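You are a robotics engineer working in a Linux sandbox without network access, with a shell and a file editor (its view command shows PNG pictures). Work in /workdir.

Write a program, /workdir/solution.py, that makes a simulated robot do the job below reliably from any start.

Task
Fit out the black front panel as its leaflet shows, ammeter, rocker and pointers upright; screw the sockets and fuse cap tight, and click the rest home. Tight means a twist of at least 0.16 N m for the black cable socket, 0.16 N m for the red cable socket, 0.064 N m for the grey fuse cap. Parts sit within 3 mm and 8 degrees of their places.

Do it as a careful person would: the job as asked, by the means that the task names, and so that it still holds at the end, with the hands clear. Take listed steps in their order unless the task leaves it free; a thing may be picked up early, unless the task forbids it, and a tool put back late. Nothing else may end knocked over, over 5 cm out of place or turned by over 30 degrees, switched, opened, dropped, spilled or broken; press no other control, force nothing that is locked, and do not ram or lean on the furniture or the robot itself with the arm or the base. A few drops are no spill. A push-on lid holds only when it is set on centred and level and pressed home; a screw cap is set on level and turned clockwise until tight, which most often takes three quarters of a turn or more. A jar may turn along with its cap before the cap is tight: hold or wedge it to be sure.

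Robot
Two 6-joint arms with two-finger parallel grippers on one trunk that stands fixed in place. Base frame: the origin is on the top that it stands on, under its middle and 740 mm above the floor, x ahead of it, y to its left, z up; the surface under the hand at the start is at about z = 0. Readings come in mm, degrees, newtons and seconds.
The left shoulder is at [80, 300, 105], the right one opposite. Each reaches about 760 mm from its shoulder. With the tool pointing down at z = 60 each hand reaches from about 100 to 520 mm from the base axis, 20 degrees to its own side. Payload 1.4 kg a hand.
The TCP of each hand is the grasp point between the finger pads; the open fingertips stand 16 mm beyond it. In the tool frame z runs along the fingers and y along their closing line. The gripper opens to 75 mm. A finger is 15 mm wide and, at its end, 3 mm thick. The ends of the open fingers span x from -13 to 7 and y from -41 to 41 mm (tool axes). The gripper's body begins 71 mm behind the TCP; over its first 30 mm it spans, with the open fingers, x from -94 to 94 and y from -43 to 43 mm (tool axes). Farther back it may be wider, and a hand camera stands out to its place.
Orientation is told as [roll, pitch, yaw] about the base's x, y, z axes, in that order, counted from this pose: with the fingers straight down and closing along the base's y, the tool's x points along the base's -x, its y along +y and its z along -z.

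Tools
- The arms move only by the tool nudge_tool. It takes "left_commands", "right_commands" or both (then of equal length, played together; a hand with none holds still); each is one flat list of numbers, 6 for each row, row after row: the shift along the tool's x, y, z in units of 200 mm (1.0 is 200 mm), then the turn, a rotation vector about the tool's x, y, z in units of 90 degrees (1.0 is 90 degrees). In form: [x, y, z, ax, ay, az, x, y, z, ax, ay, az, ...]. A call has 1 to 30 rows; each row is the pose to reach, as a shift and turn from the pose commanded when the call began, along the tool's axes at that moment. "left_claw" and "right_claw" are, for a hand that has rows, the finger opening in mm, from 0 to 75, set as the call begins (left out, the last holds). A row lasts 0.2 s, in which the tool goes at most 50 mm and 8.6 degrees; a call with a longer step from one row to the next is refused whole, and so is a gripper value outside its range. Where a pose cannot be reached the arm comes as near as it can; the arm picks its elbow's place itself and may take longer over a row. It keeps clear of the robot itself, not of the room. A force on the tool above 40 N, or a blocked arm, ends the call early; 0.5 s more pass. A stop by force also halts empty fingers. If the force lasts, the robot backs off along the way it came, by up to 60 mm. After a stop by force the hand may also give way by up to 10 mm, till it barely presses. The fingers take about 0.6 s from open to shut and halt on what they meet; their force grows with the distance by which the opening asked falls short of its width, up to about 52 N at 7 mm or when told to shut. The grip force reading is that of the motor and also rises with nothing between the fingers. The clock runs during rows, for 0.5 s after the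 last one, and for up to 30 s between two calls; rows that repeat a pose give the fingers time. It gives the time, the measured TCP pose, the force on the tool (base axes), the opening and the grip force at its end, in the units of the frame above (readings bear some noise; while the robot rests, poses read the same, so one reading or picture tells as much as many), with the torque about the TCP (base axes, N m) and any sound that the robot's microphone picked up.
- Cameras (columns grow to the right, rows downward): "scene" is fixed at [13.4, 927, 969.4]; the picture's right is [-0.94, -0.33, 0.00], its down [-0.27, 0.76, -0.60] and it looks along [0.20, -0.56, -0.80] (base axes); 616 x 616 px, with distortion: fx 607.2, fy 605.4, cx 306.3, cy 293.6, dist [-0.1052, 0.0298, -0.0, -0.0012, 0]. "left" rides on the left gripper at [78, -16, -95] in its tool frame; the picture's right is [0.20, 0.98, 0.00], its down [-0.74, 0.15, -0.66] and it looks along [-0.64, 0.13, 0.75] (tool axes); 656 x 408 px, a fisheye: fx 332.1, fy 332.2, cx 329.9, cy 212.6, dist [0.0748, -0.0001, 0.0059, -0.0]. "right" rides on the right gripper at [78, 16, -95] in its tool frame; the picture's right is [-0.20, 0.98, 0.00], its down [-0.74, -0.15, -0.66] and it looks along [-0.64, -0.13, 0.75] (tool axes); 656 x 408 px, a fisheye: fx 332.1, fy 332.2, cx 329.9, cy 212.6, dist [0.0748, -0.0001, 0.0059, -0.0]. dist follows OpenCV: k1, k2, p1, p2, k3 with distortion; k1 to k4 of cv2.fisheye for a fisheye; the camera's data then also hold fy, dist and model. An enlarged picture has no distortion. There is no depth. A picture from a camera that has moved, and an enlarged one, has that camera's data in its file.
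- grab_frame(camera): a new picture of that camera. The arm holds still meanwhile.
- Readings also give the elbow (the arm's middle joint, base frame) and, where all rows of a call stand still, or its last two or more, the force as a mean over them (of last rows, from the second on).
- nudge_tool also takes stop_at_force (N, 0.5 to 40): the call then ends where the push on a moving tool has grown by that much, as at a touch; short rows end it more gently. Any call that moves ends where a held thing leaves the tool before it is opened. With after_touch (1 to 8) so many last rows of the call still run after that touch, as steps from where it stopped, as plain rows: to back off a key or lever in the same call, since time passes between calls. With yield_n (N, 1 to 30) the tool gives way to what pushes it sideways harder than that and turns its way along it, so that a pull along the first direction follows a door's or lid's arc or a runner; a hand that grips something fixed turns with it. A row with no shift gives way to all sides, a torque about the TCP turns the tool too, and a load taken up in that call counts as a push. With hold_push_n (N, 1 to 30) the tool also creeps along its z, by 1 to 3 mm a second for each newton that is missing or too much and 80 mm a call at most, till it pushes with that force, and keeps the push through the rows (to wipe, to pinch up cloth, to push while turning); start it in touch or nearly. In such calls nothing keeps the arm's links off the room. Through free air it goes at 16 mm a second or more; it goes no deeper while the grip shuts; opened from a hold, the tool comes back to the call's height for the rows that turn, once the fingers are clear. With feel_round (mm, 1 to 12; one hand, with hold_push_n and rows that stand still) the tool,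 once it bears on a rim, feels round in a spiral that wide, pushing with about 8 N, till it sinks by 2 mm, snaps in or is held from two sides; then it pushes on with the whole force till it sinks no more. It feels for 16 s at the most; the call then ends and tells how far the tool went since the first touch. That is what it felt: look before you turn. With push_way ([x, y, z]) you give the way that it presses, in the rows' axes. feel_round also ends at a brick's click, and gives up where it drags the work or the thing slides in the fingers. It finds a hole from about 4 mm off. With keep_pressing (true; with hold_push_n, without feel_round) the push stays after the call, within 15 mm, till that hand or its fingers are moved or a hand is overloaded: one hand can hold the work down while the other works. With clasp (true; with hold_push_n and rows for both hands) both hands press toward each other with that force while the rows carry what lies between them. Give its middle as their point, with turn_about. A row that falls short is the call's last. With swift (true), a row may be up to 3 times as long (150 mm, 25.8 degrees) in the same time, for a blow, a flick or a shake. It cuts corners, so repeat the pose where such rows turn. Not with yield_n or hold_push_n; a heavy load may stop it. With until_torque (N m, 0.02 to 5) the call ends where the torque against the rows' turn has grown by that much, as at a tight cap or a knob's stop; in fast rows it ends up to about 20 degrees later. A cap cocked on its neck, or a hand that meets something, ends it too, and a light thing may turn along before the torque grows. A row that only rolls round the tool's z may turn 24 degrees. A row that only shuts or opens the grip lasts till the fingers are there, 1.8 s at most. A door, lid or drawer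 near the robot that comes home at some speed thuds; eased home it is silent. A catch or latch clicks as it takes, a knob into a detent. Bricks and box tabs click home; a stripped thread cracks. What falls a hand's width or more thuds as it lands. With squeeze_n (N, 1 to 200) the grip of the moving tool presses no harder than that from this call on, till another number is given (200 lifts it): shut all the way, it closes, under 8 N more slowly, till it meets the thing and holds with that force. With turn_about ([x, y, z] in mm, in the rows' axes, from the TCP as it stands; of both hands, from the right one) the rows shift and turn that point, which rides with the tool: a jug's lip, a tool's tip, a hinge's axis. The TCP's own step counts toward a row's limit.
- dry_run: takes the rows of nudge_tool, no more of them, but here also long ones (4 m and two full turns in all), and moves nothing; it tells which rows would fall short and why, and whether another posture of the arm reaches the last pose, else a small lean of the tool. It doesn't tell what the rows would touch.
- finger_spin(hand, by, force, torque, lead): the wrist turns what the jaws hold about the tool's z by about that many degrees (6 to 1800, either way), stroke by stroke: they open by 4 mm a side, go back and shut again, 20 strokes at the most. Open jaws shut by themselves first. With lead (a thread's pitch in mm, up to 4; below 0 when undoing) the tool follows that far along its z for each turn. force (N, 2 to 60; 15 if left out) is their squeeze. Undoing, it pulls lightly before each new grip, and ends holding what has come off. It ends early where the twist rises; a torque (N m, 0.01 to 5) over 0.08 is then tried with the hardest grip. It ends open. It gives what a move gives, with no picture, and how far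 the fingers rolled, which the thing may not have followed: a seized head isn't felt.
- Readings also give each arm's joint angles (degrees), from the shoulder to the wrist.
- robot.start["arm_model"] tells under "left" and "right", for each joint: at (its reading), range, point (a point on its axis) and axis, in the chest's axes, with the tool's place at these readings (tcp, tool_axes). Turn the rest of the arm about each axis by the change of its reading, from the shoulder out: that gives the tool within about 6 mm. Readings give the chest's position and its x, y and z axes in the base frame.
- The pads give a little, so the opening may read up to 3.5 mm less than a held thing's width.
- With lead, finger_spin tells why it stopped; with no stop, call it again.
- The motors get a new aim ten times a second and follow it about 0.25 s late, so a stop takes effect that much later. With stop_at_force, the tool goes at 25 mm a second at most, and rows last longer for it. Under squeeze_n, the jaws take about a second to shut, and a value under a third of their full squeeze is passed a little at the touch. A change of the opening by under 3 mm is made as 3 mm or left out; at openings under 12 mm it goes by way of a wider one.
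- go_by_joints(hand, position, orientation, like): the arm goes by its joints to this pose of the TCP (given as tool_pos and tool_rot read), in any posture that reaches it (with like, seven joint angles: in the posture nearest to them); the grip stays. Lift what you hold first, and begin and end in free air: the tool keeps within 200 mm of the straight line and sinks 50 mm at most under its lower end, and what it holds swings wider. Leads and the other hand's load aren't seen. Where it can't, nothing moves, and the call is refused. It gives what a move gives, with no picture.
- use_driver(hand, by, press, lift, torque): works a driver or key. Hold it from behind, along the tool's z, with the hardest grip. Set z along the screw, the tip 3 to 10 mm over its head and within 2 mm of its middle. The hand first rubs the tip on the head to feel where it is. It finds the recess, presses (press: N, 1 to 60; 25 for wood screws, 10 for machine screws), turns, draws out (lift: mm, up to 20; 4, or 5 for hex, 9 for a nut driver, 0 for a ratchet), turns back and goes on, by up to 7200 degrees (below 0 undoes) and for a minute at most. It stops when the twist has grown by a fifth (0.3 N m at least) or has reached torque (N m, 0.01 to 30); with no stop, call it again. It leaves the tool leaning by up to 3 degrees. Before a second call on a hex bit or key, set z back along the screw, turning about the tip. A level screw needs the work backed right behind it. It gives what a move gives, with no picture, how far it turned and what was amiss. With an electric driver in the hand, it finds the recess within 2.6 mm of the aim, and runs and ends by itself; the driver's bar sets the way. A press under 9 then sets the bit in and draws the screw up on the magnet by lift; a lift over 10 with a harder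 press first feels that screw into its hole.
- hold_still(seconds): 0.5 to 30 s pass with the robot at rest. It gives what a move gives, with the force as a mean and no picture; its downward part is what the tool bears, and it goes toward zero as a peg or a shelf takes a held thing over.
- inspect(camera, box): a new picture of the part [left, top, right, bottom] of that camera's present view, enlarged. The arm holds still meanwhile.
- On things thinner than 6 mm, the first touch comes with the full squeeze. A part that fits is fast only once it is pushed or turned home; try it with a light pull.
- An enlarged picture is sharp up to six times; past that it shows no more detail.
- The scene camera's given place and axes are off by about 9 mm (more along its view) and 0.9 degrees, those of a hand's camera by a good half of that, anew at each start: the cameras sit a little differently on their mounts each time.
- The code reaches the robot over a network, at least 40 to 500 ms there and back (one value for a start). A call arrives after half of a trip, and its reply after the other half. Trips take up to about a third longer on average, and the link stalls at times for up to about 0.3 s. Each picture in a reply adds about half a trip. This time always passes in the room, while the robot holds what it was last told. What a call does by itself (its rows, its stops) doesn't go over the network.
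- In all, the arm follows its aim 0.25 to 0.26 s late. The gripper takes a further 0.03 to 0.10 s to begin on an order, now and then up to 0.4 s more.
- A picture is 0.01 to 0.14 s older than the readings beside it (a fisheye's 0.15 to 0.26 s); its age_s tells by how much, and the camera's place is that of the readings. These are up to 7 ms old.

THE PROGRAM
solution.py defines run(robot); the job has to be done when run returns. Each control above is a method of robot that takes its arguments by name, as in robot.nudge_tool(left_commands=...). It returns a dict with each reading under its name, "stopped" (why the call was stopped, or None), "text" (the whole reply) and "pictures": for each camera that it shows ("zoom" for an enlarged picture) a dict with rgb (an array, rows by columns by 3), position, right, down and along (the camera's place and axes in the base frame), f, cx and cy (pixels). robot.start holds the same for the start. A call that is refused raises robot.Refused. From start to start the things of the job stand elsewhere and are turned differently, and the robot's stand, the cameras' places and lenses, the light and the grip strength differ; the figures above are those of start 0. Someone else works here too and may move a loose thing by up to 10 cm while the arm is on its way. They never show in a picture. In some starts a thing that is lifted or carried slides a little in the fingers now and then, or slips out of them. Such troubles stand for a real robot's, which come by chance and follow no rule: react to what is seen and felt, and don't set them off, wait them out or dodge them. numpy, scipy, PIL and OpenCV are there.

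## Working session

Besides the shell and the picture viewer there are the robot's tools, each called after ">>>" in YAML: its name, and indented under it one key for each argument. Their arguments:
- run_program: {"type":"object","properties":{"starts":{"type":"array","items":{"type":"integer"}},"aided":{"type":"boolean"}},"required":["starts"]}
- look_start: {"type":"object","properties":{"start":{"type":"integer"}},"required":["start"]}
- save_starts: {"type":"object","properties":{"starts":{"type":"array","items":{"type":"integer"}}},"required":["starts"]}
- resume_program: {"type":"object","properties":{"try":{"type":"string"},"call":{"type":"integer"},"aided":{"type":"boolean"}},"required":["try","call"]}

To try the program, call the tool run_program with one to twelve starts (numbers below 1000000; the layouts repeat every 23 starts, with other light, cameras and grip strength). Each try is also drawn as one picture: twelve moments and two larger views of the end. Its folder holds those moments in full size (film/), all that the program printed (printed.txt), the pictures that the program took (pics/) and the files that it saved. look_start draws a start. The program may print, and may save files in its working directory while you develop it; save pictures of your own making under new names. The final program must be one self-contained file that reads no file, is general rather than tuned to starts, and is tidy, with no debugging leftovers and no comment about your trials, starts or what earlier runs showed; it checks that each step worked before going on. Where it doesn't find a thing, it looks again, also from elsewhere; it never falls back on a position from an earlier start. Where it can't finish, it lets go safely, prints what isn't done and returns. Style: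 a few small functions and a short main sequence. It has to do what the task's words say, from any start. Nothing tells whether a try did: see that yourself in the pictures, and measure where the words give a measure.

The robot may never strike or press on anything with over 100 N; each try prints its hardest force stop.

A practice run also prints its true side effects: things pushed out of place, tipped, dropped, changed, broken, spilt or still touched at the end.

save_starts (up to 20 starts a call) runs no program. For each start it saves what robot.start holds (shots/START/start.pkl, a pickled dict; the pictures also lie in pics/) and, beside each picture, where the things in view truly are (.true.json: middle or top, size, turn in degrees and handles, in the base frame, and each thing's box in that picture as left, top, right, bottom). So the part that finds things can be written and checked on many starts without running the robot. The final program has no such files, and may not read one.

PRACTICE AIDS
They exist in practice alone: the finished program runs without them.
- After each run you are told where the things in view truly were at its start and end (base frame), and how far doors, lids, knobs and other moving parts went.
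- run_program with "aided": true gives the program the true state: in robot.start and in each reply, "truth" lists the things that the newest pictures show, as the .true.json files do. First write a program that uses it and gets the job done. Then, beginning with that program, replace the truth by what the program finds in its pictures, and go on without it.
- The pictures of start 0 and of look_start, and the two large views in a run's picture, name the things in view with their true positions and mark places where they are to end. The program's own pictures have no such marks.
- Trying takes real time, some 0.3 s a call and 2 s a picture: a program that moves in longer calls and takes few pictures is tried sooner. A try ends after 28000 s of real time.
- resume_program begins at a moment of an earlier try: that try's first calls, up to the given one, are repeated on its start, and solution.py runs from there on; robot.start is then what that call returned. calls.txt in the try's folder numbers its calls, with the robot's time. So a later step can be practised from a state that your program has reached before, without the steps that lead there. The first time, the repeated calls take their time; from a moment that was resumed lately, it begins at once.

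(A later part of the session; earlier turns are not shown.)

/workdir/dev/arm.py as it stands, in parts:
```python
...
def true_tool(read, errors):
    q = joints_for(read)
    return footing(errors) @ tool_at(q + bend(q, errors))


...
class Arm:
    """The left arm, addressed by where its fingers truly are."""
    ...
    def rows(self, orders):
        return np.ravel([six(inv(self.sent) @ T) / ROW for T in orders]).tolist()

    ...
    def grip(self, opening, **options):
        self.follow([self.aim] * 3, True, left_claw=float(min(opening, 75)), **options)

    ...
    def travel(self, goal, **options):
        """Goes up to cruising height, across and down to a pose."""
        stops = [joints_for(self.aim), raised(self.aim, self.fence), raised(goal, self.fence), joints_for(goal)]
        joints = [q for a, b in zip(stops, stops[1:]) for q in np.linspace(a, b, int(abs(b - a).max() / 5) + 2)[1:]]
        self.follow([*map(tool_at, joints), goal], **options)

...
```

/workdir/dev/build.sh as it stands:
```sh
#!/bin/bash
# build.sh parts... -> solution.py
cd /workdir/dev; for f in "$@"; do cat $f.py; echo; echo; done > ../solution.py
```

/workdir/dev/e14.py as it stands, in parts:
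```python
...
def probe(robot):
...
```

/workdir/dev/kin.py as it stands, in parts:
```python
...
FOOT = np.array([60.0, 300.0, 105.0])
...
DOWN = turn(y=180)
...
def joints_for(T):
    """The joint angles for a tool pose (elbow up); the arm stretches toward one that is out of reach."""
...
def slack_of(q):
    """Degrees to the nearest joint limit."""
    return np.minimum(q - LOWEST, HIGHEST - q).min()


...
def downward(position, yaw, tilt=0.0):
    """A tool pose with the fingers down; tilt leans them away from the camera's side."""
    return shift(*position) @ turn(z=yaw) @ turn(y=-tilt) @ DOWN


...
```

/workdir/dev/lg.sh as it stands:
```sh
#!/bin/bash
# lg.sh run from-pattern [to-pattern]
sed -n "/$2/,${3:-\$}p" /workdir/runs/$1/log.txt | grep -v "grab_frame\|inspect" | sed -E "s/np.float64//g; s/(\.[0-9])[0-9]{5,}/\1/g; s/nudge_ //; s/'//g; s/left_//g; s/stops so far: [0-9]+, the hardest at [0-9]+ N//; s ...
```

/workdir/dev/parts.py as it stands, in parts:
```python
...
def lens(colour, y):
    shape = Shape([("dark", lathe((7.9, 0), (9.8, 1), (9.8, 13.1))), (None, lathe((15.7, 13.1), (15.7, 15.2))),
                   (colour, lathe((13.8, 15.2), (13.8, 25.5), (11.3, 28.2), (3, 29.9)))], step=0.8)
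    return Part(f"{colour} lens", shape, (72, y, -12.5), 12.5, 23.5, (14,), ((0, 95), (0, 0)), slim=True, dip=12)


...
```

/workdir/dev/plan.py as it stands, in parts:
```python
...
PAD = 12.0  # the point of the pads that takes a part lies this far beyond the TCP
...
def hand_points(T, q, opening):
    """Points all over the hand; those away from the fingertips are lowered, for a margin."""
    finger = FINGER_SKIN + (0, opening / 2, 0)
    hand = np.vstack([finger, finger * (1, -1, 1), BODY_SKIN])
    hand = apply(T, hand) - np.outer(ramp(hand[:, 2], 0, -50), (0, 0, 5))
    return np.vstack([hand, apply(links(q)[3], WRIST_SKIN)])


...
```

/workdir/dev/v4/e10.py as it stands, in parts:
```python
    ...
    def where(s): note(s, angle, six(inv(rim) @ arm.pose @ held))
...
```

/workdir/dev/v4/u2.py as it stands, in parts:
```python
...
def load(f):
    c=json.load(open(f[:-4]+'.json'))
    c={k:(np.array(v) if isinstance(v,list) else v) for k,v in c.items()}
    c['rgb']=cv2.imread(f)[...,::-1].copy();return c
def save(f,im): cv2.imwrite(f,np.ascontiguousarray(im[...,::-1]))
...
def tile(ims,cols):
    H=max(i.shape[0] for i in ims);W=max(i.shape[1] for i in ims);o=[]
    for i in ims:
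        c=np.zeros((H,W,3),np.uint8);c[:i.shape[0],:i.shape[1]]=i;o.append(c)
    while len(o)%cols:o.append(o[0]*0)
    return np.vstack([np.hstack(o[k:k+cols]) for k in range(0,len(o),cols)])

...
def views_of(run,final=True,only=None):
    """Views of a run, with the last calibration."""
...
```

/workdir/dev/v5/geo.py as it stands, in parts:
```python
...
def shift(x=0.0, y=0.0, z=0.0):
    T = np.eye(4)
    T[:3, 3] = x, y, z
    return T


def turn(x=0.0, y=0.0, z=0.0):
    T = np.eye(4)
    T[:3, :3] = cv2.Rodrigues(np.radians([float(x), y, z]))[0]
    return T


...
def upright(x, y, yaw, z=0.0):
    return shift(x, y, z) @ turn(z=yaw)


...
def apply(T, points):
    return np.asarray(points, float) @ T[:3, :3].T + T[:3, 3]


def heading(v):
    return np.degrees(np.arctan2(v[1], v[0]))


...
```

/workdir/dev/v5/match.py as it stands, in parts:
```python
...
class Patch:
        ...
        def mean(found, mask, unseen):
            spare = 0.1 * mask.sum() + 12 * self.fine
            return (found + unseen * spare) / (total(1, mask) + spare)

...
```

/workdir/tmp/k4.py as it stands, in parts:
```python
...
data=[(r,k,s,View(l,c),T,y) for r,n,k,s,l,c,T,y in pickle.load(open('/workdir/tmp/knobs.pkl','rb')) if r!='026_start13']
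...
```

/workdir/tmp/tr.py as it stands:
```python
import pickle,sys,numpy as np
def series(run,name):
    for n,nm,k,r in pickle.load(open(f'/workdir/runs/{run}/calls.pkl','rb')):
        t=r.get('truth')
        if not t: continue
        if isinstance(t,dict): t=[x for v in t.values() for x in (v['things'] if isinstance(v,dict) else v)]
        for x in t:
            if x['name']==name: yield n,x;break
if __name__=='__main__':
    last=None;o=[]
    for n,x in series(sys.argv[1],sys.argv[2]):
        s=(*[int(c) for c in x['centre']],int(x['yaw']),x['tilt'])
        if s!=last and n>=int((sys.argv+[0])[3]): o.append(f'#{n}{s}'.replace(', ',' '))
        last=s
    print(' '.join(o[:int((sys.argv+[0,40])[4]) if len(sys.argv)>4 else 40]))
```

```bash
cd /workdir; cat > tmp/g4.py <<'E'
exec(open('/workdir/dev/u2.py').read())
PAN=pickle.load(open('/workdir/tmp/pan.pkl','rb'))
R=[]
for f in sorted(glob.glob('/workdir/runs/02[5-7]_start*')):
    s=int(f.split('start')[1]); st=sorted(glob.glob(f+'/state*.pkl'))
    if not st or s>22: continue
    d=pickle.load(open(st[0],'rb')); R.append((s,d['panel'][:2,3]-PAN[s],d['errors'],heading(d['panel'][:,0])))
print(len(R))
for pos in ((397,297,120),(300,300,120),(300,300,60),(350,300,60),(350,200,60),(350,400,60),(400,300,40),(300,110,60)):
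  for useF in (0,1):
    T=downward(pos,0)
    U=np.array([r[1] for r in R]); P=np.array([(true_tool(T,r[2]*np.r_[np.ones(6),np.ones(13)*useF])-T)[:2,3] for r in R])
    print(pos,useF,(U-P).mean(0),(U-P).std(0))
X=np.array([np.r_[r[2][1:6],1] for r in R]);c=np.linalg.lstsq(X,U,rcond=None)[0];print(c.T,(U-X@c).std(0))
E
python3 tmp/g4.py; ls tmp/q*.py; cat tmp/q8.py | head -40
```

```text
24
(397, 297, 120) 0 [-1.86  0.53] [1.3  1.05]
(397, 297, 120) 1 [0.41 0.22] [1.02 1.06]
(300, 300, 120) 0 [-1.84  0.53] [1.26 1.03]
(300, 300, 120) 1 [0.54 0.24] [1.   1.03]
(300, 300, 60) 0 [-1.88  0.53] [1.1  1.03]
(300, 300, 60) 1 [0.31 0.38] [1.02 1.02]
(350, 300, 60) 0 [-1.89  0.53] [1.1  1.03]
(350, 300, 60) 1 [0.31 0.38] [1.01 1.02]
(350, 200, 60) 0 [-2.1   0.32] [2.24 3.37]
(350, 200, 60) 1 [ 0.02 -0.32] [2.06 3.44]
(350, 400, 60) 0 [-1.74  0.8 ] [0.75 2.89]
(350, 400, 60) 1 [0.37 1.13] [0.7  2.89]
(400, 300, 40) 0 [-1.91  0.53] [1.07 1.03]
(400, 300, 40) 1 [0.21 0.43] [1.   1.02]
(300, 110, 60) 0 [-2.37  0.16] [4.08 5.88]
(300, 110, 60) 1 [-0.46 -0.93] [3.88 5.99]
[[-1.34 -5.86 -4.06 -0.79  0.01 -1.65]
 [ 0.21 -1.52  0.21  2.23 -0.6   0.77]] [0.68 0.68]
tmp/q1.py
tmp/q2.py
tmp/q3.py
tmp/q4.py
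tmp/q5.py
tmp/q6.py
tmp/q7.py
tmp/q8.py
tmp/q9.py
exec(open('/workdir/dev/u2.py').read())
from scipy.optimize import minimize
Ts,Q,ok,claw=pickle.load(open('/workdir/tmp/probe.pkl','rb'))
def hp(T,q,c):
    finger = FINGER_SKIN[::4] + (0, c / 2, 0)
    return np.vstack([apply(T,np.vstack([finger, finger * (1, -1, 1), BODY_SKIN[::2]])), apply(links(q)[3], WRIST_SKIN[::3])])
H=np.float32([hp(T,q,c) for T,q,c in zip(Ts,Q,claw)]);print(H.shape)
R=norm(H[...,:2]-np.float32(FOOT[:2]),axis=2)
keep=np.argsort(np.minimum(R-40,(H[...,0]-97)+np.maximum(H[...,2]-20,0)),1)[:,:120]
def box(lo,hi): return norm(np.maximum(np.maximum(np.float32(lo)-H,H-np.float32(hi)),0),axis=2).min(1)
def cyl(r,z0,z1): return np.hypot(np.maximum(R-r,0),np.maximum(np.maximum(z0-H[...,2],H[...,2]-z1),0)).min(1)
F={'plate':box((23,198,0),(97,402,20)),'beam':box((23,-100,0),(60,198,20))}
for z0,z1 in ((0,60),(60,100),(100,140),(140,180)): F[f'c{z0}']=cyl(0,z0,z1)
th={k:0. for k in F}
for it in range(4):
    for k,f in F.items():
        rest=np.all([F[j]>=th[j] for j in F if j!=k],0)
        cand=np.arange(0,120,1.);e=[((rest&(f>=t))!=ok).sum() for t in cand];th[k]=cand[np.argmin(e)]
    pred=np.all([F[j]>=th[j] for j in F],0);print(th,(pred!=ok).sum(),(pred&~ok).sum())
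m=np.min([F[j]-th[j] for j in F if th[j]>0],0)
print([(a,int(((m>=a)&(m<a+4)).sum()),ok[(m>=a)&(m<a+4)].mean().round(2)) for a in range(-20,32,4)])
```

```bash
cd /workdir; python3 tmp/q8.py; W=200 dev/lg.sh 027_start6 "#14[0-9] " "/#156/"; W=200 dev/lg.sh 027_start5 "#11[89] " "/#128/"
```

```text
(2933, 775, 3)
{'plate': np.float64(13.0), 'beam': np.float64(1.0), 'c0': np.float64(72.0), 'c60': np.float64(65.0), 'c100': np.float64(44.0), 'c140': np.float64(19.0)} 285 65
{'plate': np.float64(9.0), 'beam': np.float64(0.0), 'c0': np.float64(0.0), 'c60': np.float64(63.0), 'c100': np.float64(47.0), 'c140': np.float64(19.0)} 231 114
{'plate': np.float64(9.0), 'beam': np.float64(0.0), 'c0': np.float64(0.0), 'c60': np.float64(63.0), 'c100': np.float64(47.0), 'c140': np.float64(19.0)} 231 114
{'plate': np.float64(9.0), 'beam': np.float64(0.0), 'c0': np.float64(0.0), 'c60': np.float64(63.0), 'c100': np.float64(47.0), 'c140': np.float64(19.0)} 231 114
[(-20, 48, np.float64(0.02)), (-16, 55, np.float64(0.04)), (-12, 176, np.float64(0.18)), (-8, 117, np.float64(0.33)), (-4, 113, np.float64(0.39)), (0, 115, np.float64(0.64)), (4, 139, np.float64(0.77)), (8, 130, np.float64(0.86)), (12, 128, np.float64(0.92)), (16, 125, np.float64(0.97)), (20, 123, np.float64(0.95)), (24, 111, np.float64(0.99)), (28, 112, np.float64(1.0))]
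#140 17 {claw: 75} t 325.2 [148.9 193.9 123.2] F [0.4 -1.5 0.9] Tz 0.05 w 75.1 0.0 
measure green lens [(green lens 0.52) (green lens 0.22) (fuse 0.19)]
at [-203.47 -197.63 -42.57] low -0.41 tilt -0.09 yaw -104.08 0.54
#142 dry_run left hand would fall short: row 3 (row 3: the arm would meet the robots body; short by 44.0 mm and 0.0 degrees; another posture of the arm reaches th
#143 dry_run left hand would fall short: row 3 (row 3: the arm would meet the robots body; short by 45.0 mm and 0.0 degrees; another posture of the arm reaches th
#144 dry_run left hand would fall short: row 3 (row 3: the arm would meet the robots body; short by 45.0 mm and 0.0 degrees; another posture of the arm reaches th
#145 dry_run left hand would fall short: row 3 (row 3: the arm would meet the robots body; short by 44.0 mm and 0.0 degrees; another posture of the arm reaches th
#146 dry_run left hand would fall short: row 3 (row 3: the arm would meet the robots body; short by 38.0 mm and 0.0 degrees; another posture of the arm reaches th
#147 dry_run every row is in reach
plan 16.07 14.11 lean 65.0 tilt -30.03 pad [-0. 0. 23.5] open 29.7 direct
#148 30 {claw: (29.7)} t 334.7 [231.8 186.1 142.3] F [0.8 0.2 -0.3] Tz -0.05 w 29.9 0.1 
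#149 8 {claw: (29.7)} t 337.1 [179.3 230.0 62.1] F [0.5 -0.7 0.4] Tz 0.01 w 29.9 0.0 
shows 1.0
confirm [-3.11 1.82 -0.17] [ 1.2 -0.2 0.15] 0.53 0.51
#151 3 t 338.9 [175.0 232.9 38.0] F [1.7 -2.0 0.9] Tz 0.04 w 29.9 0.1 
#152 3 t 340.4 [171.8 223.7 21.0] F [-0.5 -0.5 0.8] Tz 0.01 w 29.9 0.0 / stopped in row 3 (left hand): the force on the tool passed its limit at 40 N (the readings are from after the stop); the comman
MISHAP stopped in row 3 (left hand): the force on the tool passed its limit at 40 N (the readings are from after the stop); the commanded pose is now the measured one
#153 4 t 342.0 [170.9 223.6 44.6] F [-0.2 0.3 -1.5] Tz 0.0 w 29.9 0.0 
#154 dry_run every row is in reach
#155 28 {claw: 75} t 348.8 [149.1 186.0 125.2] F [1.4 -1.5 2.1] Tz 0.03 w 75.1 0.0 
#118 20 {claw: 75} t 244.2 [380.9 287.1 134.1] F [1.5 -0.8 2.4] Tz -0.01 w 74.5 0.0 
seen [ 0.47 0.52 -1.06 0.25 -0.27 -0.11] 0.59
===== green lens
#120 21 {claw: 75} t 249.4 [386.5 232.1 119.8] F [1.1 -0.3 0.2] Tz 0.02 w 74.5 0.1 
measure green lens [(green lens 0.32) (yellow lens 0.18) (fuse cap 0.12)]
at [ 10.54 -138.05 -42.48] low -0.32 tilt -0.09 yaw 59.91 0.74
plan 37.41 12.27 lean 100.0 tilt 5.0 pad [-0. -0. 4.] open 28.94 detour
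#122 7 {claw: (28.9)} t 253.9 [397.8 225.3 67.8] F [0.8 -0.7 0.9] Tz 0.02 w 28.7 0.1 
shows 0.8
confirm [-0. 1.08 -0.26] [-0.18 0.17 -0.1 ] 0.28 0.77
#124 3 t 255.4 [396.2 226.7 40.6] F [-0.5 -0.1 0.8] Tz -0.01 w 28.7 0.1 
#125 2 t 256.6 [395.0 226.0 26.8] F [-0.3 -0.9 1.3] Tz -0.03 w 28.7 0.0 / stopped in row 2 (left hand): the force on the tool passed its limit at 40 N (the readings are from after the stop); the comma
MISHAP stopped in row 2 (left hand): the force on the tool passed its limit at 40 N (the readings are from after the stop); the commanded pose is now the measured one
#126 4 t 258.0 [395.0 226.5 48.1] F [-0.6 0.8 -0.1] Tz 0.0 w 28.7 0.0 
#127 8 {claw: 75} t 260.4 [388.0 229.6 123.5] F [1.4 -0.4 1.3] Tz 0.0 w 75.1 0.0 
```

```bash
cd /workdir; cat > tmp/g5.py <<'E'
exec(open('/workdir/dev/u2.py').read())
ims=[]
for run,ns in (('027_start6',(141,150,156)),('027_start5',(121,123,128))):
    for v in views_of(run,only=ns): ims.append(cv2.resize(v.lens['rgb'],(480,480)))
save('/workdir/tmp/m.png',tile(ims,3))
E
python3 tmp/g5.py; python3 tmp/tr.py 027_start6 "green lamp lens" 130 12;  python3 tmp/tr.py 027_start5 "green lamp lens" 110 12
```

```text
#168(170 202 8 147 95) #170(168 212 45 145 95) #172(318 278 120 83 64) #173(377 283 41 54 67) #174(376 283 23 52 67) #175(373 301 24 61 57) #176(390 298 20 -4 95) #177(391 298 20 -3 95)
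#133(385 213 8 -11 95) #134(385 213 48 -11 96) #136(165 130 140 85 96) #137(138 128 29 111 94) #138(138 128 13 111 94) #139(139 128 8 111 94) #141(140 128 8 105 95) #152(140 127 8 110 94) #153(143 128 50 109 94) #155(304 229 132 26 84) #156(317 231 41 23 84) #157(314 232 24 22 84)
```

View /workdir/tmp/m.png

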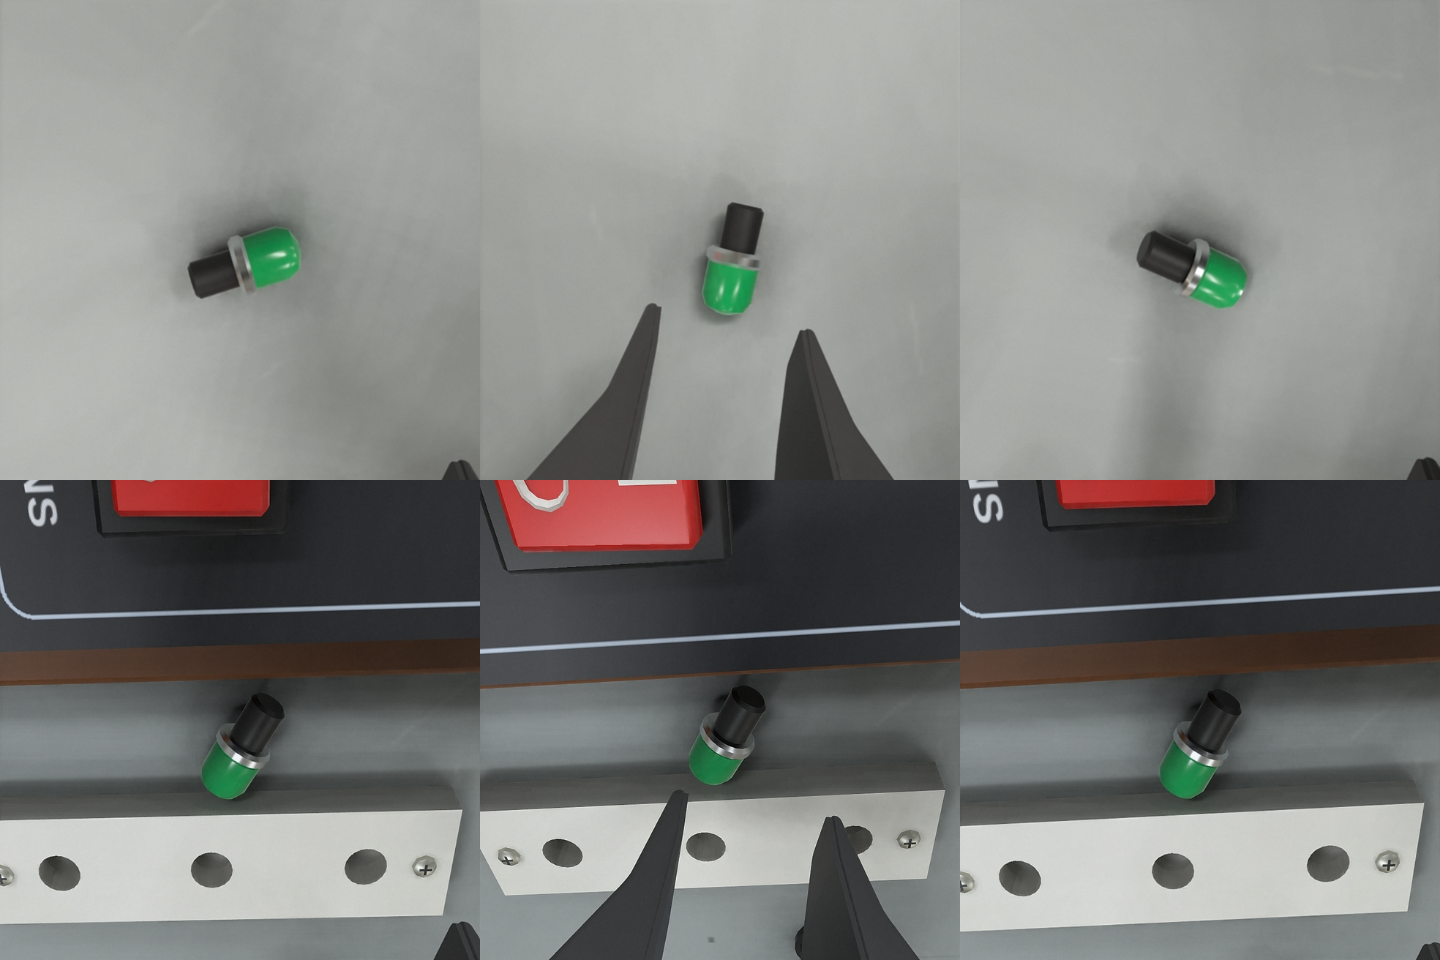

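```bash
cd /workdir; cat > dev/e15.py <<'E'
import pickle
def run(robot):
    seed = int(abs(sum(robot.start['left_tool_pos']) * 1000 + sum(robot.start['right_tool_pos']) * 17) + robot.start['pictures']['left']['rgb'].sum()) % 100000
    arm = Arm(robot); rng = np.random.default_rng(seed); data = []
    arm.travel(downward(FOOT + (200, 0, 20), 0), left_claw=22); arm.grip(22)
    while len(data) < 1100:
        b = rng.uniform(0, 60); r = rng.uniform(60, 115); z = rng.uniform(6, 12) if rng.random() < 0.6 else rng.uniform(12, 75)
        P = apply(upright(*FOOT[:2], b), (r, 0, z))
        T = shift(*P) @ turn(z=b) @ turn(y=rng.uniform(0, 55)) @ turn(x=rng.normal() * 14) @ turn(z=rng.uniform(-135, 135)) @ DOWN @ shift(z=-PAD)
        q = joints_for(T)
        if slack_of(q) < 2: continue
        H = hand_points(T, q, 22)
        if H[:, 2].min() < -1 or norm(H - FOOT * (1, 1, 0) - np.outer(np.minimum(H[:, 2], 100), (0, 0, 1)), axis=1).min() < 48: continue
        far = shift(*apply(turn(z=b), (70, 0, 20))) @ T
        data.append((T, q, robot.dry_run(left_commands=arm.rows([far, T]))['text'], slack_of(joints_for(far))))
        if len(data) % 100 == 0: pickle.dump(data, open('probe.pkl', 'wb'))
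E
dev/build.sh geo kin vis models parts match arm panel bench plan job e15
```

```text
(no output)
```

>>> run_program:
  starts: [0,1,5,6,7,15,9,14]
  aided: true

```text
start 0: the program ran to its end; ended at 260 s after 1102 calls; force stops 0; side effects: none; picture: runs/028_start0/film.png
truly, at the start (base frame, mm): panel fuse middle [250.0, 160.0, 19.0], turned 104.0 degrees; ammeter middle [388.0, 633.0, 18.0], turned -103.0 degrees; mains rocker middle [363.0, 223.0, 17.0], turned -92.0 degrees; green lamp lens middle [132.0, 339.0, 8.0], turned 52.0 degrees; yellow lamp lens middle [454.0, 132.0, 8.0], turned 40.0 degrees; black cable socket middle [409.0, 738.0, 17.0], turned -79.0 degrees; red cable socket middle [100.0, 463.0, 17.0], turned 90.0 degrees; grey fuse cap middle [166.0, 605.0, 10.0], turned -132.0 degrees; red pointer knob middle [278.0, 700.0, 11.0], turned -130.0 degrees; blue pointer knob middle [426.0, 283.0, 11.0], turned -34.0 degrees; red scrap tray middle [300.0, -340.0, 15.0], turned -90.0 degrees; red guard knob middle [220.0, -235.0, 9.0], turned 180.0 degrees; panel leaflet middle [568.0, 458.0, 133.0], turned -93.0 degrees; drive leaflet middle [579.0, -125.0, 133.0], turned -90.0 degrees; worn drive roller middle [410.0, 45.0, 6.0], turned -90.0 degrees; yellow roller knob middle [340.0, 45.0, 9.0], turned 180.0 degrees
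truly, at the end (base frame, mm): panel fuse middle [250.0, 160.0, 19.0], turned 104.0 degrees; ammeter middle [388.0, 633.0, 18.0], turned -103.0 degrees; mains rocker middle [363.0, 223.0, 17.0], turned -92.0 degrees; green lamp lens middle [132.0, 339.0, 8.0], turned 52.0 degrees; yellow lamp lens middle [454.0, 132.0, 8.0], turned 40.0 degrees; black cable socket middle [409.0, 738.0, 17.0], turned -79.0 degrees; red cable socket middle [100.0, 463.0, 17.0], turned 90.0 degrees; grey fuse cap middle [166.0, 605.0, 10.0], turned -132.0 degrees; red pointer knob middle [278.0, 700.0, 11.0], turned -130.0 degrees; blue pointer knob middle [426.0, 283.0, 11.0], turned -34.0 degrees; red scrap tray middle [300.0, -340.0, 15.0], turned -90.0 degrees; red guard knob middle [220.0, -235.0, 9.0], turned 180.0 degrees; drive leaflet middle [579.0, -125.0, 133.0], turned -90.0 degrees; clear roller guard middle [215.0, -115.0, 6.0], turned -90.0 degrees; new drive roller middle [250.0, 45.0, 6.0], turned -65.0 degrees; yellow roller knob middle [340.0, 45.0, 9.0], turned 180.0 degrees

start 1: the program ran to its end; ended at 116 s after 1102 calls; force stops 0; side effects: none; picture: runs/028_start1/film.png
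truly, at the start (base frame, mm): panel fuse middle [132.0, 107.0, 19.0], turned -100.0 degrees; ammeter middle [375.0, 546.0, 18.0], turned 172.0 degrees; mains rocker middle [397.0, 155.0, 12.0], turned 123.0 degrees; green lamp lens middle [128.0, 370.0, 8.0], turned 124.0 degrees; yellow lamp lens middle [240.0, 89.0, 8.0], turned -149.0 degrees; black cable socket middle [129.0, 505.0, 17.0], turned 13.0 degrees; grey fuse cap middle [102.0, 656.0, 10.0], turned 63.0 degrees; red pointer knob middle [346.0, 629.0, 11.0], turned -118.0 degrees; drive leaflet middle [529.0, -175.0, 133.0], turned -90.0 degrees; red scrap tray middle [250.0, -390.0, 15.0], turned -90.0 degrees; panel leaflet middle [525.0, 500.0, 133.0], turned -90.0 degrees; red guard knob middle [170.0, -285.0, 9.0], turned 180.0 degrees; clear roller guard middle [165.0, -165.0, 6.0], turned -90.0 degrees; worn drive roller middle [360.0, -5.0, 6.0], turned -90.0 degrees; yellow roller knob middle [290.0, -5.0, 9.0], turned 180.0 degrees; new drive roller middle [200.0, -5.0, 6.0], turned -65.0 degrees
truly, at the end (base frame, mm): panel fuse middle [132.0, 107.0, 19.0], turned -100.0 degrees; ammeter middle [375.0, 546.0, 18.0], turned 172.0 degrees; mains rocker middle [397.0, 155.0, 12.0], turned 123.0 degrees; green lamp lens middle [128.0, 370.0, 8.0], turned 124.0 degrees; yellow lamp lens middle [240.0, 89.0, 8.0], turned -149.0 degrees; black cable socket middle [129.0, 505.0, 17.0], turned 13.0 degrees; grey fuse cap middle [102.0, 656.0, 10.0], turned 63.0 degrees; red pointer knob middle [346.0, 629.0, 11.0], turned -118.0 degrees; drive leaflet middle [529.0, -175.0, 133.0], turned -90.0 degrees; red scrap tray middle [250.0, -390.0, 15.0], turned -90.0 degrees; red guard knob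 middle [170.0, -285.0, 9.0], turned 180.0 degrees; clear roller guard middle [165.0, -165.0, 6.0], turned -90.0 degrees; worn drive roller middle [360.0, -5.0, 6.0], turned -90.0 degrees; panel leaflet middle [525.0, 500.0, 133.0], turned -90.0 degrees; yellow roller knob middle [290.0, -5.0, 9.0], turned 180.0 degrees; new drive roller middle [200.0, -5.0, 6.0], turned -65.0 degrees

start 5: the program ran to its end; ended at 148 s after 1102 calls; force stops 0; side effects: none; picture: runs/028_start5/film.png
truly, at the start (base frame, mm): ammeter middle [411.0, 520.0, 18.0], turned -119.0 degrees; mains rocker middle [412.0, 22.0, 12.0], turned 61.0 degrees; green lamp lens middle [384.0, 215.0, 8.0], turned -121.0 degrees; yellow lamp lens middle [256.0, 199.0, 8.0], turned 88.0 degrees; black cable socket middle [150.0, 494.0, 17.0], turned 100.0 degrees; red cable socket middle [215.0, 257.0, 17.0], turned -114.0 degrees; grey fuse cap middle [269.0, 556.0, 10.0], turned 68.0 degrees; red pointer knob middle [218.0, 344.0, 11.0], turned -173.0 degrees; blue pointer knob middle [416.0, 114.0, 11.0], turned 34.0 degrees; red guard knob middle [270.0, -335.0, 9.0], turned 180.0 degrees; red scrap tray middle [350.0, -440.0, 15.0], turned -90.0 degrees; clear roller guard middle [265.0, -215.0, 6.0], turned -90.0 degrees; panel leaflet middle [620.0, 352.0, 133.0], turned -90.0 degrees; drive leaflet middle [629.0, -225.0, 133.0], turned -90.0 degrees; yellow roller knob middle [390.0, -55.0, 9.0], turned 180.0 degrees; worn drive roller middle [460.0, -55.0, 6.0], turned -90.0 degrees
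truly, at the end (base frame, mm): panel fuse middle [220.0, 99.0, 19.0], turned -127.0 degrees; ammeter middle [411.0, 520.0, 18.0], turned -119.0 degrees; mains rocker middle [412.0, 22.0, 12.0], turned 61.0 degrees; green lamp lens middle [384.0, 215.0, 8.0], turned -121.0 degrees; yellow lamp lens middle [256.0, 199.0, 8.0], turned 88.0 degrees; black cable socket middle [150.0, 494.0, 17.0], turned 100.0 degrees; red cable socket middle [215.0, 257.0, 17.0], turned -114.0 degrees; grey fuse cap middle [269.0, 556.0, 10.0], turned 68.0 degrees; red pointer knob middle [218.0, 344.0, 11.0], turned -173.0 degrees; blue pointer knob middle [416.0, 114.0, 11.0], turned 34.0 degrees; red guard knob middle [270.0, -335.0, 9.0], turned 180.0 degrees; red scrap tray middle [350.0, -440.0, 15.0], turned -90.0 degrees; clear roller guard middle [265.0, -215.0, 6.0], turned -90.0 degrees; drive leaflet middle [629.0, -225.0, 133.0], turned -90.0 degrees; yellow roller knob middle [390.0, -55.0, 9.0], turned 180.0 degrees; worn drive roller middle [460.0, -55.0, 6.0], turned -90.0 degrees

start 6: the program ran to its end; ended at 305 s after 1102 calls; force stops 0; side effects: none; picture: runs/028_start6/film.png
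truly, at the start (base frame, mm): panel fuse middle [423.0, 182.0, 19.0], turned 101.0 degrees; ammeter middle [413.0, 582.0, 18.0], turned -57.0 degrees; mains rocker middle [460.0, 133.0, 12.0], turned 96.0 degrees; green lamp lens middle [170.0, 205.0, 8.0], turned 74.0 degrees; yellow lamp lens middle [327.0, 118.0, 8.0], turned -8.0 degrees; black cable socket middle [273.0, 544.0, 17.0], turned 150.0 degrees; red cable socket middle [295.0, 191.0, 17.0], turned -76.0 degrees; grey fuse cap middle [396.0, 657.0, 10.0], turned 169.0 degrees; red pointer knob middle [442.0, 662.0, 11.0], turned -91.0 degrees; blue pointer knob middle [172.0, 365.0, 11.0], turned -169.0 degrees; red scrap tray middle [350.0, -390.0, 15.0], turned -90.0 degrees; red guard knob middle [270.0, -285.0, 9.0], turned 180.0 degrees; clear roller guard middle [265.0, -165.0, 6.0], turned -90.0 degrees; drive leaflet middle [629.0, -175.0, 133.0], turned -90.0 degrees; yellow roller knob middle [390.0, -5.0, 9.0], turned 180.0 degrees; worn drive roller middle [460.0, -5.0, 6.0], turned -90.0 degrees
truly, at the end (base frame, mm): panel fuse middle [423.0, 182.0, 19.0], turned 101.0 degrees; ammeter middle [413.0, 582.0, 18.0], turned -57.0 degrees; mains rocker middle [460.0, 133.0, 12.0], turned 96.0 degrees; green lamp lens middle [170.0, 205.0, 8.0], turned 74.0 degrees; yellow lamp lens middle [327.0, 118.0, 8.0], turned -8.0 degrees; black cable socket middle [273.0, 544.0, 17.0], turned 150.0 degrees; red cable socket middle [295.0, 191.0, 17.0], turned -76.0 degrees; grey fuse cap middle [396.0, 657.0, 10.0], turned 169.0 degrees; red pointer knob middle [442.0, 662.0, 11.0], turned -91.0 degrees; blue pointer knob middle [172.0, 365.0, 11.0], turned -169.0 degrees; red scrap tray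 middle [350.0, -390.0, 15.0], turned -90.0 degrees; red guard knob middle [270.0, -285.0, 9.0], turned 180.0 degrees; clear roller guard middle [265.0, -165.0, 6.0], turned -90.0 degrees; drive leaflet middle [629.0, -175.0, 133.0], turned -90.0 degrees; yellow roller knob middle [390.0, -5.0, 9.0], turned 180.0 degrees; worn drive roller middle [460.0, -5.0, 6.0], turned -90.0 degrees

start 7: the program ran to its end; ended at 305 s after 1102 calls; force stops 0; side effects: none; picture: runs/028_start7/film.png
truly, at the start (base frame, mm): panel fuse middle [226.0, 513.0, 19.0], turned 150.0 degrees; ammeter middle [433.0, 569.0, 18.0], turned -131.0 degrees; mains rocker middle [463.0, 222.0, 12.0], turned 102.0 degrees; green lamp lens middle [183.0, 288.0, 8.0], turned -118.0 degrees; yellow lamp lens middle [291.0, 137.0, 8.0], turned -170.0 degrees; black cable socket middle [270.0, 563.0, 17.0], turned -55.0 degrees; red cable socket middle [246.0, 263.0, 17.0], turned 176.0 degrees; grey fuse cap middle [351.0, 529.0, 10.0], turned -12.0 degrees; red pointer knob middle [315.0, 636.0, 11.0], turned -130.0 degrees; blue pointer knob middle [349.0, 164.0, 11.0], turned -49.0 degrees; red scrap tray middle [350.0, -390.0, 15.0], turned -90.0 degrees; red guard knob middle [270.0, -285.0, 9.0], turned 180.0 degrees; clear roller guard middle [265.0, -165.0, 6.0], turned -90.0 degrees; drive leaflet middle [629.0, -175.0, 133.0], turned -90.0 degrees; yellow roller knob middle [390.0, -5.0, 9.0], turned 180.0 degrees; worn drive roller middle [460.0, -5.0, 6.0], turned -90.0 degrees
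truly, at the end (base frame, mm): panel fuse middle [226.0, 513.0, 19.0], turned 150.0 degrees; ammeter middle [433.0, 569.0, 18.0], turned -131.0 degrees; mains rocker middle [463.0, 222.0, 12.0], turned 102.0 degrees; green lamp lens middle [183.0, 288.0, 8.0], turned -118.0 degrees; yellow lamp lens middle [291.0, 137.0, 8.0], turned -170.0 degrees; black cable socket middle [270.0, 563.0, 17.0], turned -55.0 degrees; red cable socket middle [246.0, 263.0, 17.0], turned 176.0 degrees; grey fuse cap middle [351.0, 529.0, 10.0], turned -12.0 degrees; red pointer knob middle [315.0, 636.0, 11.0], turned -130.0 degrees; blue pointer knob middle [349.0, 164.0, 11.0], turned -49.0 degrees; red scrap tray middle [350.0, -390.0, 15.0], turned -90.0 degrees; red guard knob middle [270.0, -285.0, 9.0], turned 180.0 degrees; clear roller guard middle [265.0, -165.0, 6.0], turned -90.0 degrees; drive leaflet middle [629.0, -175.0, 133.0], turned -90.0 degrees; yellow roller knob middle [390.0, -5.0, 9.0], turned 180.0 degrees; worn drive roller middle [460.0, -5.0, 6.0], turned -90.0 degrees

start 15: the program ran to its end; ended at 117 s after 1102 calls; force stops 0; side effects: none; picture: runs/028_start15/film.png
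truly, at the start (base frame, mm): panel fuse middle [410.0, 123.0, 19.0], turned 26.0 degrees; ammeter middle [335.0, 408.0, 18.0], turned -72.0 degrees; mains rocker middle [310.0, -105.0, 12.0], turned -169.0 degrees; green lamp lens middle [381.0, 10.0, 8.0], turned -136.0 degrees; yellow lamp lens middle [194.0, 78.0, 8.0], turned -17.0 degrees; black cable socket middle [269.0, 493.0, 17.0], turned 139.0 degrees; red cable socket middle [447.0, 14.0, 17.0], turned -54.0 degrees; grey fuse cap middle [216.0, 548.0, 10.0], turned -100.0 degrees; red pointer knob middle [224.0, 430.0, 11.0], turned 14.0 degrees; blue pointer knob middle [271.0, -39.0, 11.0], turned -102.0 degrees; panel leaflet middle [558.0, 298.0, 133.0], turned -89.0 degrees; drive leaflet middle [579.0, -325.0, 133.0], turned -90.0 degrees; worn drive roller middle [410.0, -155.0, 6.0], turned -90.0 degrees; yellow roller knob middle [340.0, -155.0, 9.0], turned 180.0 degrees; clear roller guard middle [215.0, -315.0, 6.0], turned -90.0 degrees; new drive roller middle [250.0, -155.0, 6.0], turned -65.0 degrees
truly, at the end (base frame, mm): panel fuse middle [410.0, 123.0, 19.0], turned 26.0 degrees; ammeter middle [335.0, 408.0, 18.0], turned -72.0 degrees; mains rocker middle [310.0, -105.0, 12.0], turned -169.0 degrees; green lamp lens middle [381.0, 10.0, 8.0], turned -136.0 degrees; yellow lamp lens middle [194.0, 78.0, 8.0], turned -17.0 degrees; black cable socket middle [269.0, 493.0, 17.0], turned 139.0 degrees; red cable socket middle [447.0, 14.0, 17.0], turned -54.0 degrees; grey fuse cap middle [216.0, 548.0, 10.0], turned -100.0 degrees; red pointer knob middle [224.0, 430.0, 11.0], turned 14.0 degrees; blue pointer knob middle [271.0, -39.0, 11.0], turned -102.0 degrees; drive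 leaflet middle [579.0, -325.0, 133.0], turned -90.0 degrees; worn drive roller middle [410.0, -155.0, 6.0], turned -90.0 degrees; yellow roller knob middle [340.0, -155.0, 9.0], turned 180.0 degrees; clear roller guard middle [215.0, -315.0, 6.0], turned -90.0 degrees; new drive roller middle [250.0, -155.0, 6.0], turned -65.0 degrees; red guard knob middle [220.0, -435.0, 9.0], turned 180.0 degrees

start 9: the program ran to its end; ended at 289 s after 1102 calls; force stops 0; side effects: none; picture: runs/028_start9/film.png
truly, at the start (base frame, mm): panel fuse middle [256.0, 136.0, 19.0], turned -143.0 degrees; ammeter middle [375.0, 604.0, 18.0], turned 145.0 degrees; mains rocker middle [489.0, 187.0, 12.0], turned 78.0 degrees; green lamp lens middle [378.0, 154.0, 8.0], turned 94.0 degrees; yellow lamp lens middle [330.0, 174.0, 8.0], turned 59.0 degrees; black cable socket middle [229.0, 659.0, 17.0], turned -80.0 degrees; red cable socket middle [418.0, 232.0, 17.0], turned -118.0 degrees; grey fuse cap middle [110.0, 664.0, 10.0], turned 85.0 degrees; red pointer knob middle [120.0, 447.0, 11.0], turned -129.0 degrees; blue pointer knob middle [327.0, 319.0, 11.0], turned 88.0 degrees; red scrap tray middle [300.0, -340.0, 15.0], turned -90.0 degrees; red guard knob middle [220.0, -235.0, 9.0], turned 180.0 degrees; panel leaflet middle [579.0, 465.0, 133.0], turned -90.0 degrees; drive leaflet middle [579.0, -125.0, 133.0], turned -90.0 degrees; worn drive roller middle [410.0, 45.0, 6.0], turned -90.0 degrees; yellow roller knob middle [340.0, 45.0, 9.0], turned 180.0 degrees
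truly, at the end (base frame, mm): panel fuse middle [256.0, 136.0, 19.0], turned -143.0 degrees; ammeter middle [375.0, 604.0, 18.0], turned 145.0 degrees; mains rocker middle [489.0, 187.0, 12.0], turned 78.0 degrees; green lamp lens middle [378.0, 154.0, 8.0], turned 94.0 degrees; yellow lamp lens middle [330.0, 174.0, 8.0], turned 59.0 degrees; black cable socket middle [229.0, 659.0, 17.0], turned -80.0 degrees; red cable socket middle [418.0, 232.0, 17.0], turned -118.0 degrees; grey fuse cap middle [110.0, 664.0, 10.0], turned 85.0 degrees; red pointer knob middle [120.0, 447.0, 11.0], turned -129.0 degrees; blue pointer knob middle [327.0, 319.0, 11.0], turned 88.0 degrees; red scrap tray middle [300.0, -340.0, 15.0], turned -90.0 degrees; drive leaflet middle [579.0, -125.0, 133.0], turned -90.0 degrees; clear roller guard middle [215.0, -115.0, 6.0], turned -90.0 degrees; new drive roller middle [250.0, 45.0, 6.0], turned -65.0 degrees; yellow roller knob middle [340.0, 45.0, 9.0], turned 180.0 degrees; worn drive roller middle [410.0, 45.0, 6.0], turned -90.0 degrees

start 14: the program ran to its end; ended at 310 s after 1102 calls; force stops 0; side effects: none; picture: runs/028_start14/film.png
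truly, at the start (base frame, mm): panel fuse middle [500.0, 111.0, 19.0], turned -81.0 degrees; ammeter middle [391.0, 567.0, 18.0], turned -123.0 degrees; mains rocker middle [423.0, 145.0, 12.0], turned 165.0 degrees; green lamp lens middle [252.0, 268.0, 8.0], turned 20.0 degrees; yellow lamp lens middle [472.0, 531.0, 8.0], turned -43.0 degrees; black cable socket middle [466.0, 671.0, 17.0], turned -76.0 degrees; red cable socket middle [217.0, 122.0, 17.0], turned -160.0 degrees; grey fuse cap middle [199.0, 428.0, 10.0], turned -160.0 degrees; red pointer knob middle [196.0, 487.0, 11.0], turned -41.0 degrees; blue pointer knob middle [324.0, 127.0, 11.0], turned -27.0 degrees; red scrap tray middle [350.0, -390.0, 15.0], turned -90.0 degrees; red guard knob middle [270.0, -285.0, 9.0], turned 180.0 degrees; clear roller guard middle [265.0, -165.0, 6.0], turned -90.0 degrees; drive leaflet middle [629.0, -175.0, 133.0], turned -90.0 degrees; yellow roller knob middle [390.0, -5.0, 9.0], turned 180.0 degrees; worn drive roller middle [460.0, -5.0, 6.0], turned -90.0 degrees
truly, at the end (base frame, mm): panel fuse middle [500.0, 111.0, 19.0], turned -81.0 degrees; ammeter middle [391.0, 567.0, 18.0], turned -123.0 degrees; mains rocker middle [423.0, 145.0, 12.0], turned 165.0 degrees; green lamp lens middle [252.0, 268.0, 8.0], turned 20.0 degrees; black cable socket middle [466.0, 671.0, 17.0], turned -76.0 degrees; red cable socket middle [217.0, 122.0, 17.0], turned -160.0 degrees; grey fuse cap middle [199.0, 428.0, 10.0], turned -160.0 degrees; red pointer knob middle [196.0, 487.0, 11.0], turned -41.0 degrees; blue pointer knob middle [324.0, 127.0, 11.0], turned -27.0 degrees; red scrap tray middle [350.0, -390.0, 15.0], turned -90.0 degrees; red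 guard knob middle [270.0, -285.0, 9.0], turned 180.0 degrees; clear roller guard middle [265.0, -165.0, 6.0], turned -90.0 degrees; drive leaflet middle [629.0, -175.0, 133.0], turned -90.0 degrees; yellow roller knob middle [390.0, -5.0, 9.0], turned 180.0 degrees; worn drive roller middle [460.0, -5.0, 6.0], turned -90.0 degrees; new drive roller middle [300.0, -5.0, 6.0], turned -65.0 degrees
```

```bash
cd /workdir; cat > tmp/g6.py <<'E'
exec(open('/workdir/dev/u2.py').read())
D=[]
for s in (0,1,5,6,7,15,9,14):
    for T,q,text,sl in pickle.load(open(f'/workdir/runs/028_start{s}/probe.pkl','rb')): D.append((s,T,q,text,sl))
import collections
print(collections.Counter(re.sub(r'[\d.]+ mm.*','',d[3]) for d in D).most_common(8))
S=np.array([d[0] for d in D]);Ts=np.array([d[1] for d in D]);Q=np.array([d[2] for d in D]);ok=np.array([not re.search('row (1, )?2',d[3]) for d in D]);r1=np.array(['row 1' in d[3] for d in D])
pad=Ts[:,:3,3]+12*Ts[:,:3,2]; r=norm(pad[:,:2]-FOOT[:2],axis=1); z=pad[:,2]
b=np.degrees(np.arctan2(pad[:,1]-300,pad[:,0]-60))
pickle.dump((Ts[~r1],Q[~r1],ok[~r1],np.full((~r1).sum(),22),S[~r1]),open('/workdir/tmp/probe2.pkl','wb'))
for s in set(S): m=(S==s)&~r1; print(s,m.sum(),ok[m].mean().round(2),[ok[m&(r>=a)&(r<a+10)].mean().round(2) for a in (70,80,90,100)])
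m=(z<12)&~r1
print('x rows / y cols'); 
for x in range(105,160,5):
    print(x,*[f'{ok[k].sum():3d}/{k.sum():<3d}' for y in range(300,400,12) for k in [m&(abs(pad[:,0]-x-2.5)<2.5)&(abs(pad[:,1]-y-6)<6)]])
L=np.array([turn(z=-a)[:3,:3]@T[:3,:3] for a,T in zip(b,Ts)])
lean=np.degrees(np.arcsin(-L[:,0,2]));side=np.degrees(np.arcsin(L[:,1,2]));rel=Q[:,5]
m=(z<12)&~r1&(r<92)
print('lean rows / q6 cols')
for a in range(0,55,8): print(a,*[f'{ok[k].sum():3d}/{k.sum():<3d}' for y in range(-120,120,20) for k in [m&(abs(lean-a-4)<4)&(abs(rel-y-10)<10)]])
k=np.where(m&ok)[0];k=k[np.argsort(r[k])][:25]
for i in k: print(pad[i].round(),r[i].round(),'lean',lean[i].round(),'side',side[i].round(),Q[i].round(),'roll',np.degrees(np.arcsin(Ts[i,2,1])).round())
E
python3 tmp/g6.py
```

```text
[('every row is in reach', 4896), ("left hand would fall short: row 2 (row 2: the arm would meet the robot's body; short by ", 2721), ('left hand would fall short: row 1 (row 1: joint 4 at its end (1 is at the shoulder); short by ', 661), ('left hand would fall short: row 1, 2 (row 1: joint 4 at its end (1 is at the shoulder); short by ', 486), ('left hand would fall short: row 1, 2 (row 1: joint 6 at its end (1 is at the shoulder); short by ', 35), ('left hand would fall short: row 1, 2 (row 1: joint 4, 6 at its end (1 is at the shoulder); short by ', 1)]
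0 949 0.66 [np.float64(0.38), np.float64(0.59), np.float64(0.73), np.float64(0.84)]
1 934 0.63 [np.float64(0.34), np.float64(0.52), np.float64(0.69), np.float64(0.88)]
5 955 0.65 [np.float64(0.4), np.float64(0.59), np.float64(0.78), np.float64(0.85)]
6 964 0.63 [np.float64(0.38), np.float64(0.57), np.float64(0.7), np.float64(0.84)]
7 967 0.63 [np.float64(0.39), np.float64(0.52), np.float64(0.68), np.float64(0.84)]
9 938 0.66 [np.float64(0.45), np.float64(0.52), np.float64(0.7), np.float64(0.88)]
14 947 0.62 [np.float64(0.37), np.float64(0.48), np.float64(0.74), np.float64(0.84)]
15 963 0.66 [np.float64(0.47), np.float64(0.55), np.float64(0.73), np.float64(0.85)]
x rows / y cols
105   0/0     0/0     0/0     4/18    4/28    1/38    8/37    1/1     0/0  
110   0/0     0/0     3/9    10/26    7/37   17/54   17/46   16/36    0/0  
115   0/2     3/7     9/21   18/36   15/43   12/39   33/62   17/44    7/9  
120   8/16   13/23    9/28   17/29   19/41   18/44   24/40   37/49    2/2  
125  22/38   16/29   20/32   26/45   30/51   28/46   32/47   32/39    0/0  
130  17/30   23/35   23/35   17/33   32/49   35/44   34/40   16/20    0/0  
135  30/47   33/46   25/41   31/50   32/44   40/50   47/56    2/2     0/0  
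140  33/46   21/31   22/34   37/50   35/46   39/46   32/39    0/0     0/0  
145  33/42   20/34   36/48   28/33   42/47   37/41    9/10    0/0     0/0  
150  28/43   31/44   33/42   39/45   50/59   34/40    0/0     0/0     0/0  
155  43/52   37/46   35/38   32/38   34/40    4/5     0/0     0/0     0/0  
lean rows / q6 cols
0   0/3     0/6     0/10    3/8     0/0     0/0     2/7    18/38    7/20    0/18    0/3     0/0  
8   1/5     3/20   17/32   24/45    7/12    0/1     3/9    32/61   14/58    3/28    3/25    0/6  
16   2/14   16/31   28/52   51/69   18/34    0/10   25/40   48/70   23/49   10/36    7/40    3/8  
24   4/20   18/34   28/31   34/36   23/42    0/57   39/77   31/41   19/29   21/40    7/21    6/14 
32   0/0     7/8     8/8    17/18   11/24    3/24   25/43   17/24    9/12    7/8     4/7     1/1  
40   0/0     0/0     0/0     1/1     0/0     0/0     0/0     0/0     2/2     2/2     0/0     0/0  
48   0/0     0/0     0/0     0/0     0/0     0/0     0/0     0/0     0/0     0/0     0/0     0/0  
[110. 335.   9.] 61.0 lean 30.0 side -0.0 [-41.   1. 142.  66.  93.  21.] roll 12.0
[121. 307.  11.] 62.0 lean 32.0 side 6.0 [ -9.   3. 141.  68.  97.  34.] roll 23.0
[122. 301.  10.] 62.0 lean 27.0 side -2.0 [ -9.  -2. 143.  66.  92.  17.] roll 9.0
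[121. 314.   9.] 63.0 lean 15.0 side 15.0 [ -1. -14. 147.  66. 102.  34.] roll 20.0
[120. 320.  11.] 63.0 lean 24.0 side 8.0 [-21.  -8. 144.  68.  99.  44.] roll 23.0
[120. 318.  11.] 63.0 lean 28.0 side -6.0 [-12.  -3. 143.  68.  82. -40.] roll -23.0
[122. 313.  10.] 63.0 lean 31.0 side -7.0 [-34.  -3. 143.  71.  95.  62.] roll 30.0
[123. 309.  11.] 63.0 lean 20.0 side 13.0 [ -1.  -9. 145.  67. 101.  36.] roll 21.0
[117. 328.  11.] 63.0 lean 21.0 side -7.0 [-44.  -9. 145.  66.  90.  27.] roll 10.0
[114. 334.  11.] 63.0 lean 33.0 side -10.0 [-33.   5. 140.  69.  81. -37.] roll -26.0
[109. 340.  12.] 64.0 lean 32.0 side -8.0 [-33.  -5. 143.  73.  79. -73.] roll -33.0
[119. 324.  12.] 64.0 lean 29.0 side 2.0 [-25.   1. 141.  67.  94.  19.] roll 12.0
[113. 336.  12.] 64.0 lean 24.0 side 7.0 [-33.  -6. 143.  67.  97.  27.] roll 17.0
[123. 307.  11.] 64.0 lean 27.0 side -21.0 [-16.  -1. 142.  72.  74. -63.] roll -36.0
[117. 329.  11.] 64.0 lean 30.0 side -12.0 [-48.   5. 141.  68.  89.  27.] roll 13.0
[124. 306.  11.] 64.0 lean 25.0 side 11.0 [ -3.  -6. 143.  68. 100.  42.] roll 24.0
[118. 326.  11.] 64.0 lean 31.0 side -3.0 [-12. -10. 145.  75.  80. -91.] roll -30.0
[120. 324.  11.] 64.0 lean 34.0 side 13.0 [-22.  -1. 141.  75. 104.  81.] roll 37.0
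[117. 329.  10.] 64.0 lean 23.0 side 22.0 [ 13.  -1. 145.  69.  92. -53.] roll -24.0
[124. 304.  11.] 64.0 lean 22.0 side -14.0 [-29.  -3. 144.  66.  87.  23.] roll 7.0
[110. 341.  11.] 65.0 lean 25.0 side 9.0 [-36.  -3. 142.  66.  97.  24.] roll 16.0
[125. 302.   9.] 65.0 lean 26.0 side -0.0 [-16.  -7. 144.  68.  96.  50.] roll 23.0
[125. 305.  12.] 65.0 lean 23.0 side 8.0 [ -4.  -7. 144.  67.  97.  30.] roll 17.0
[123. 316.  11.] 65.0 lean 35.0 side -5.0 [-33.   1. 142.  73.  96.  69.] roll 35.0
[124. 312.   8.] 65.0 lean 21.0 side -19.0 [-45.  -2. 145.  66.  86.  32.] roll 12.0
```

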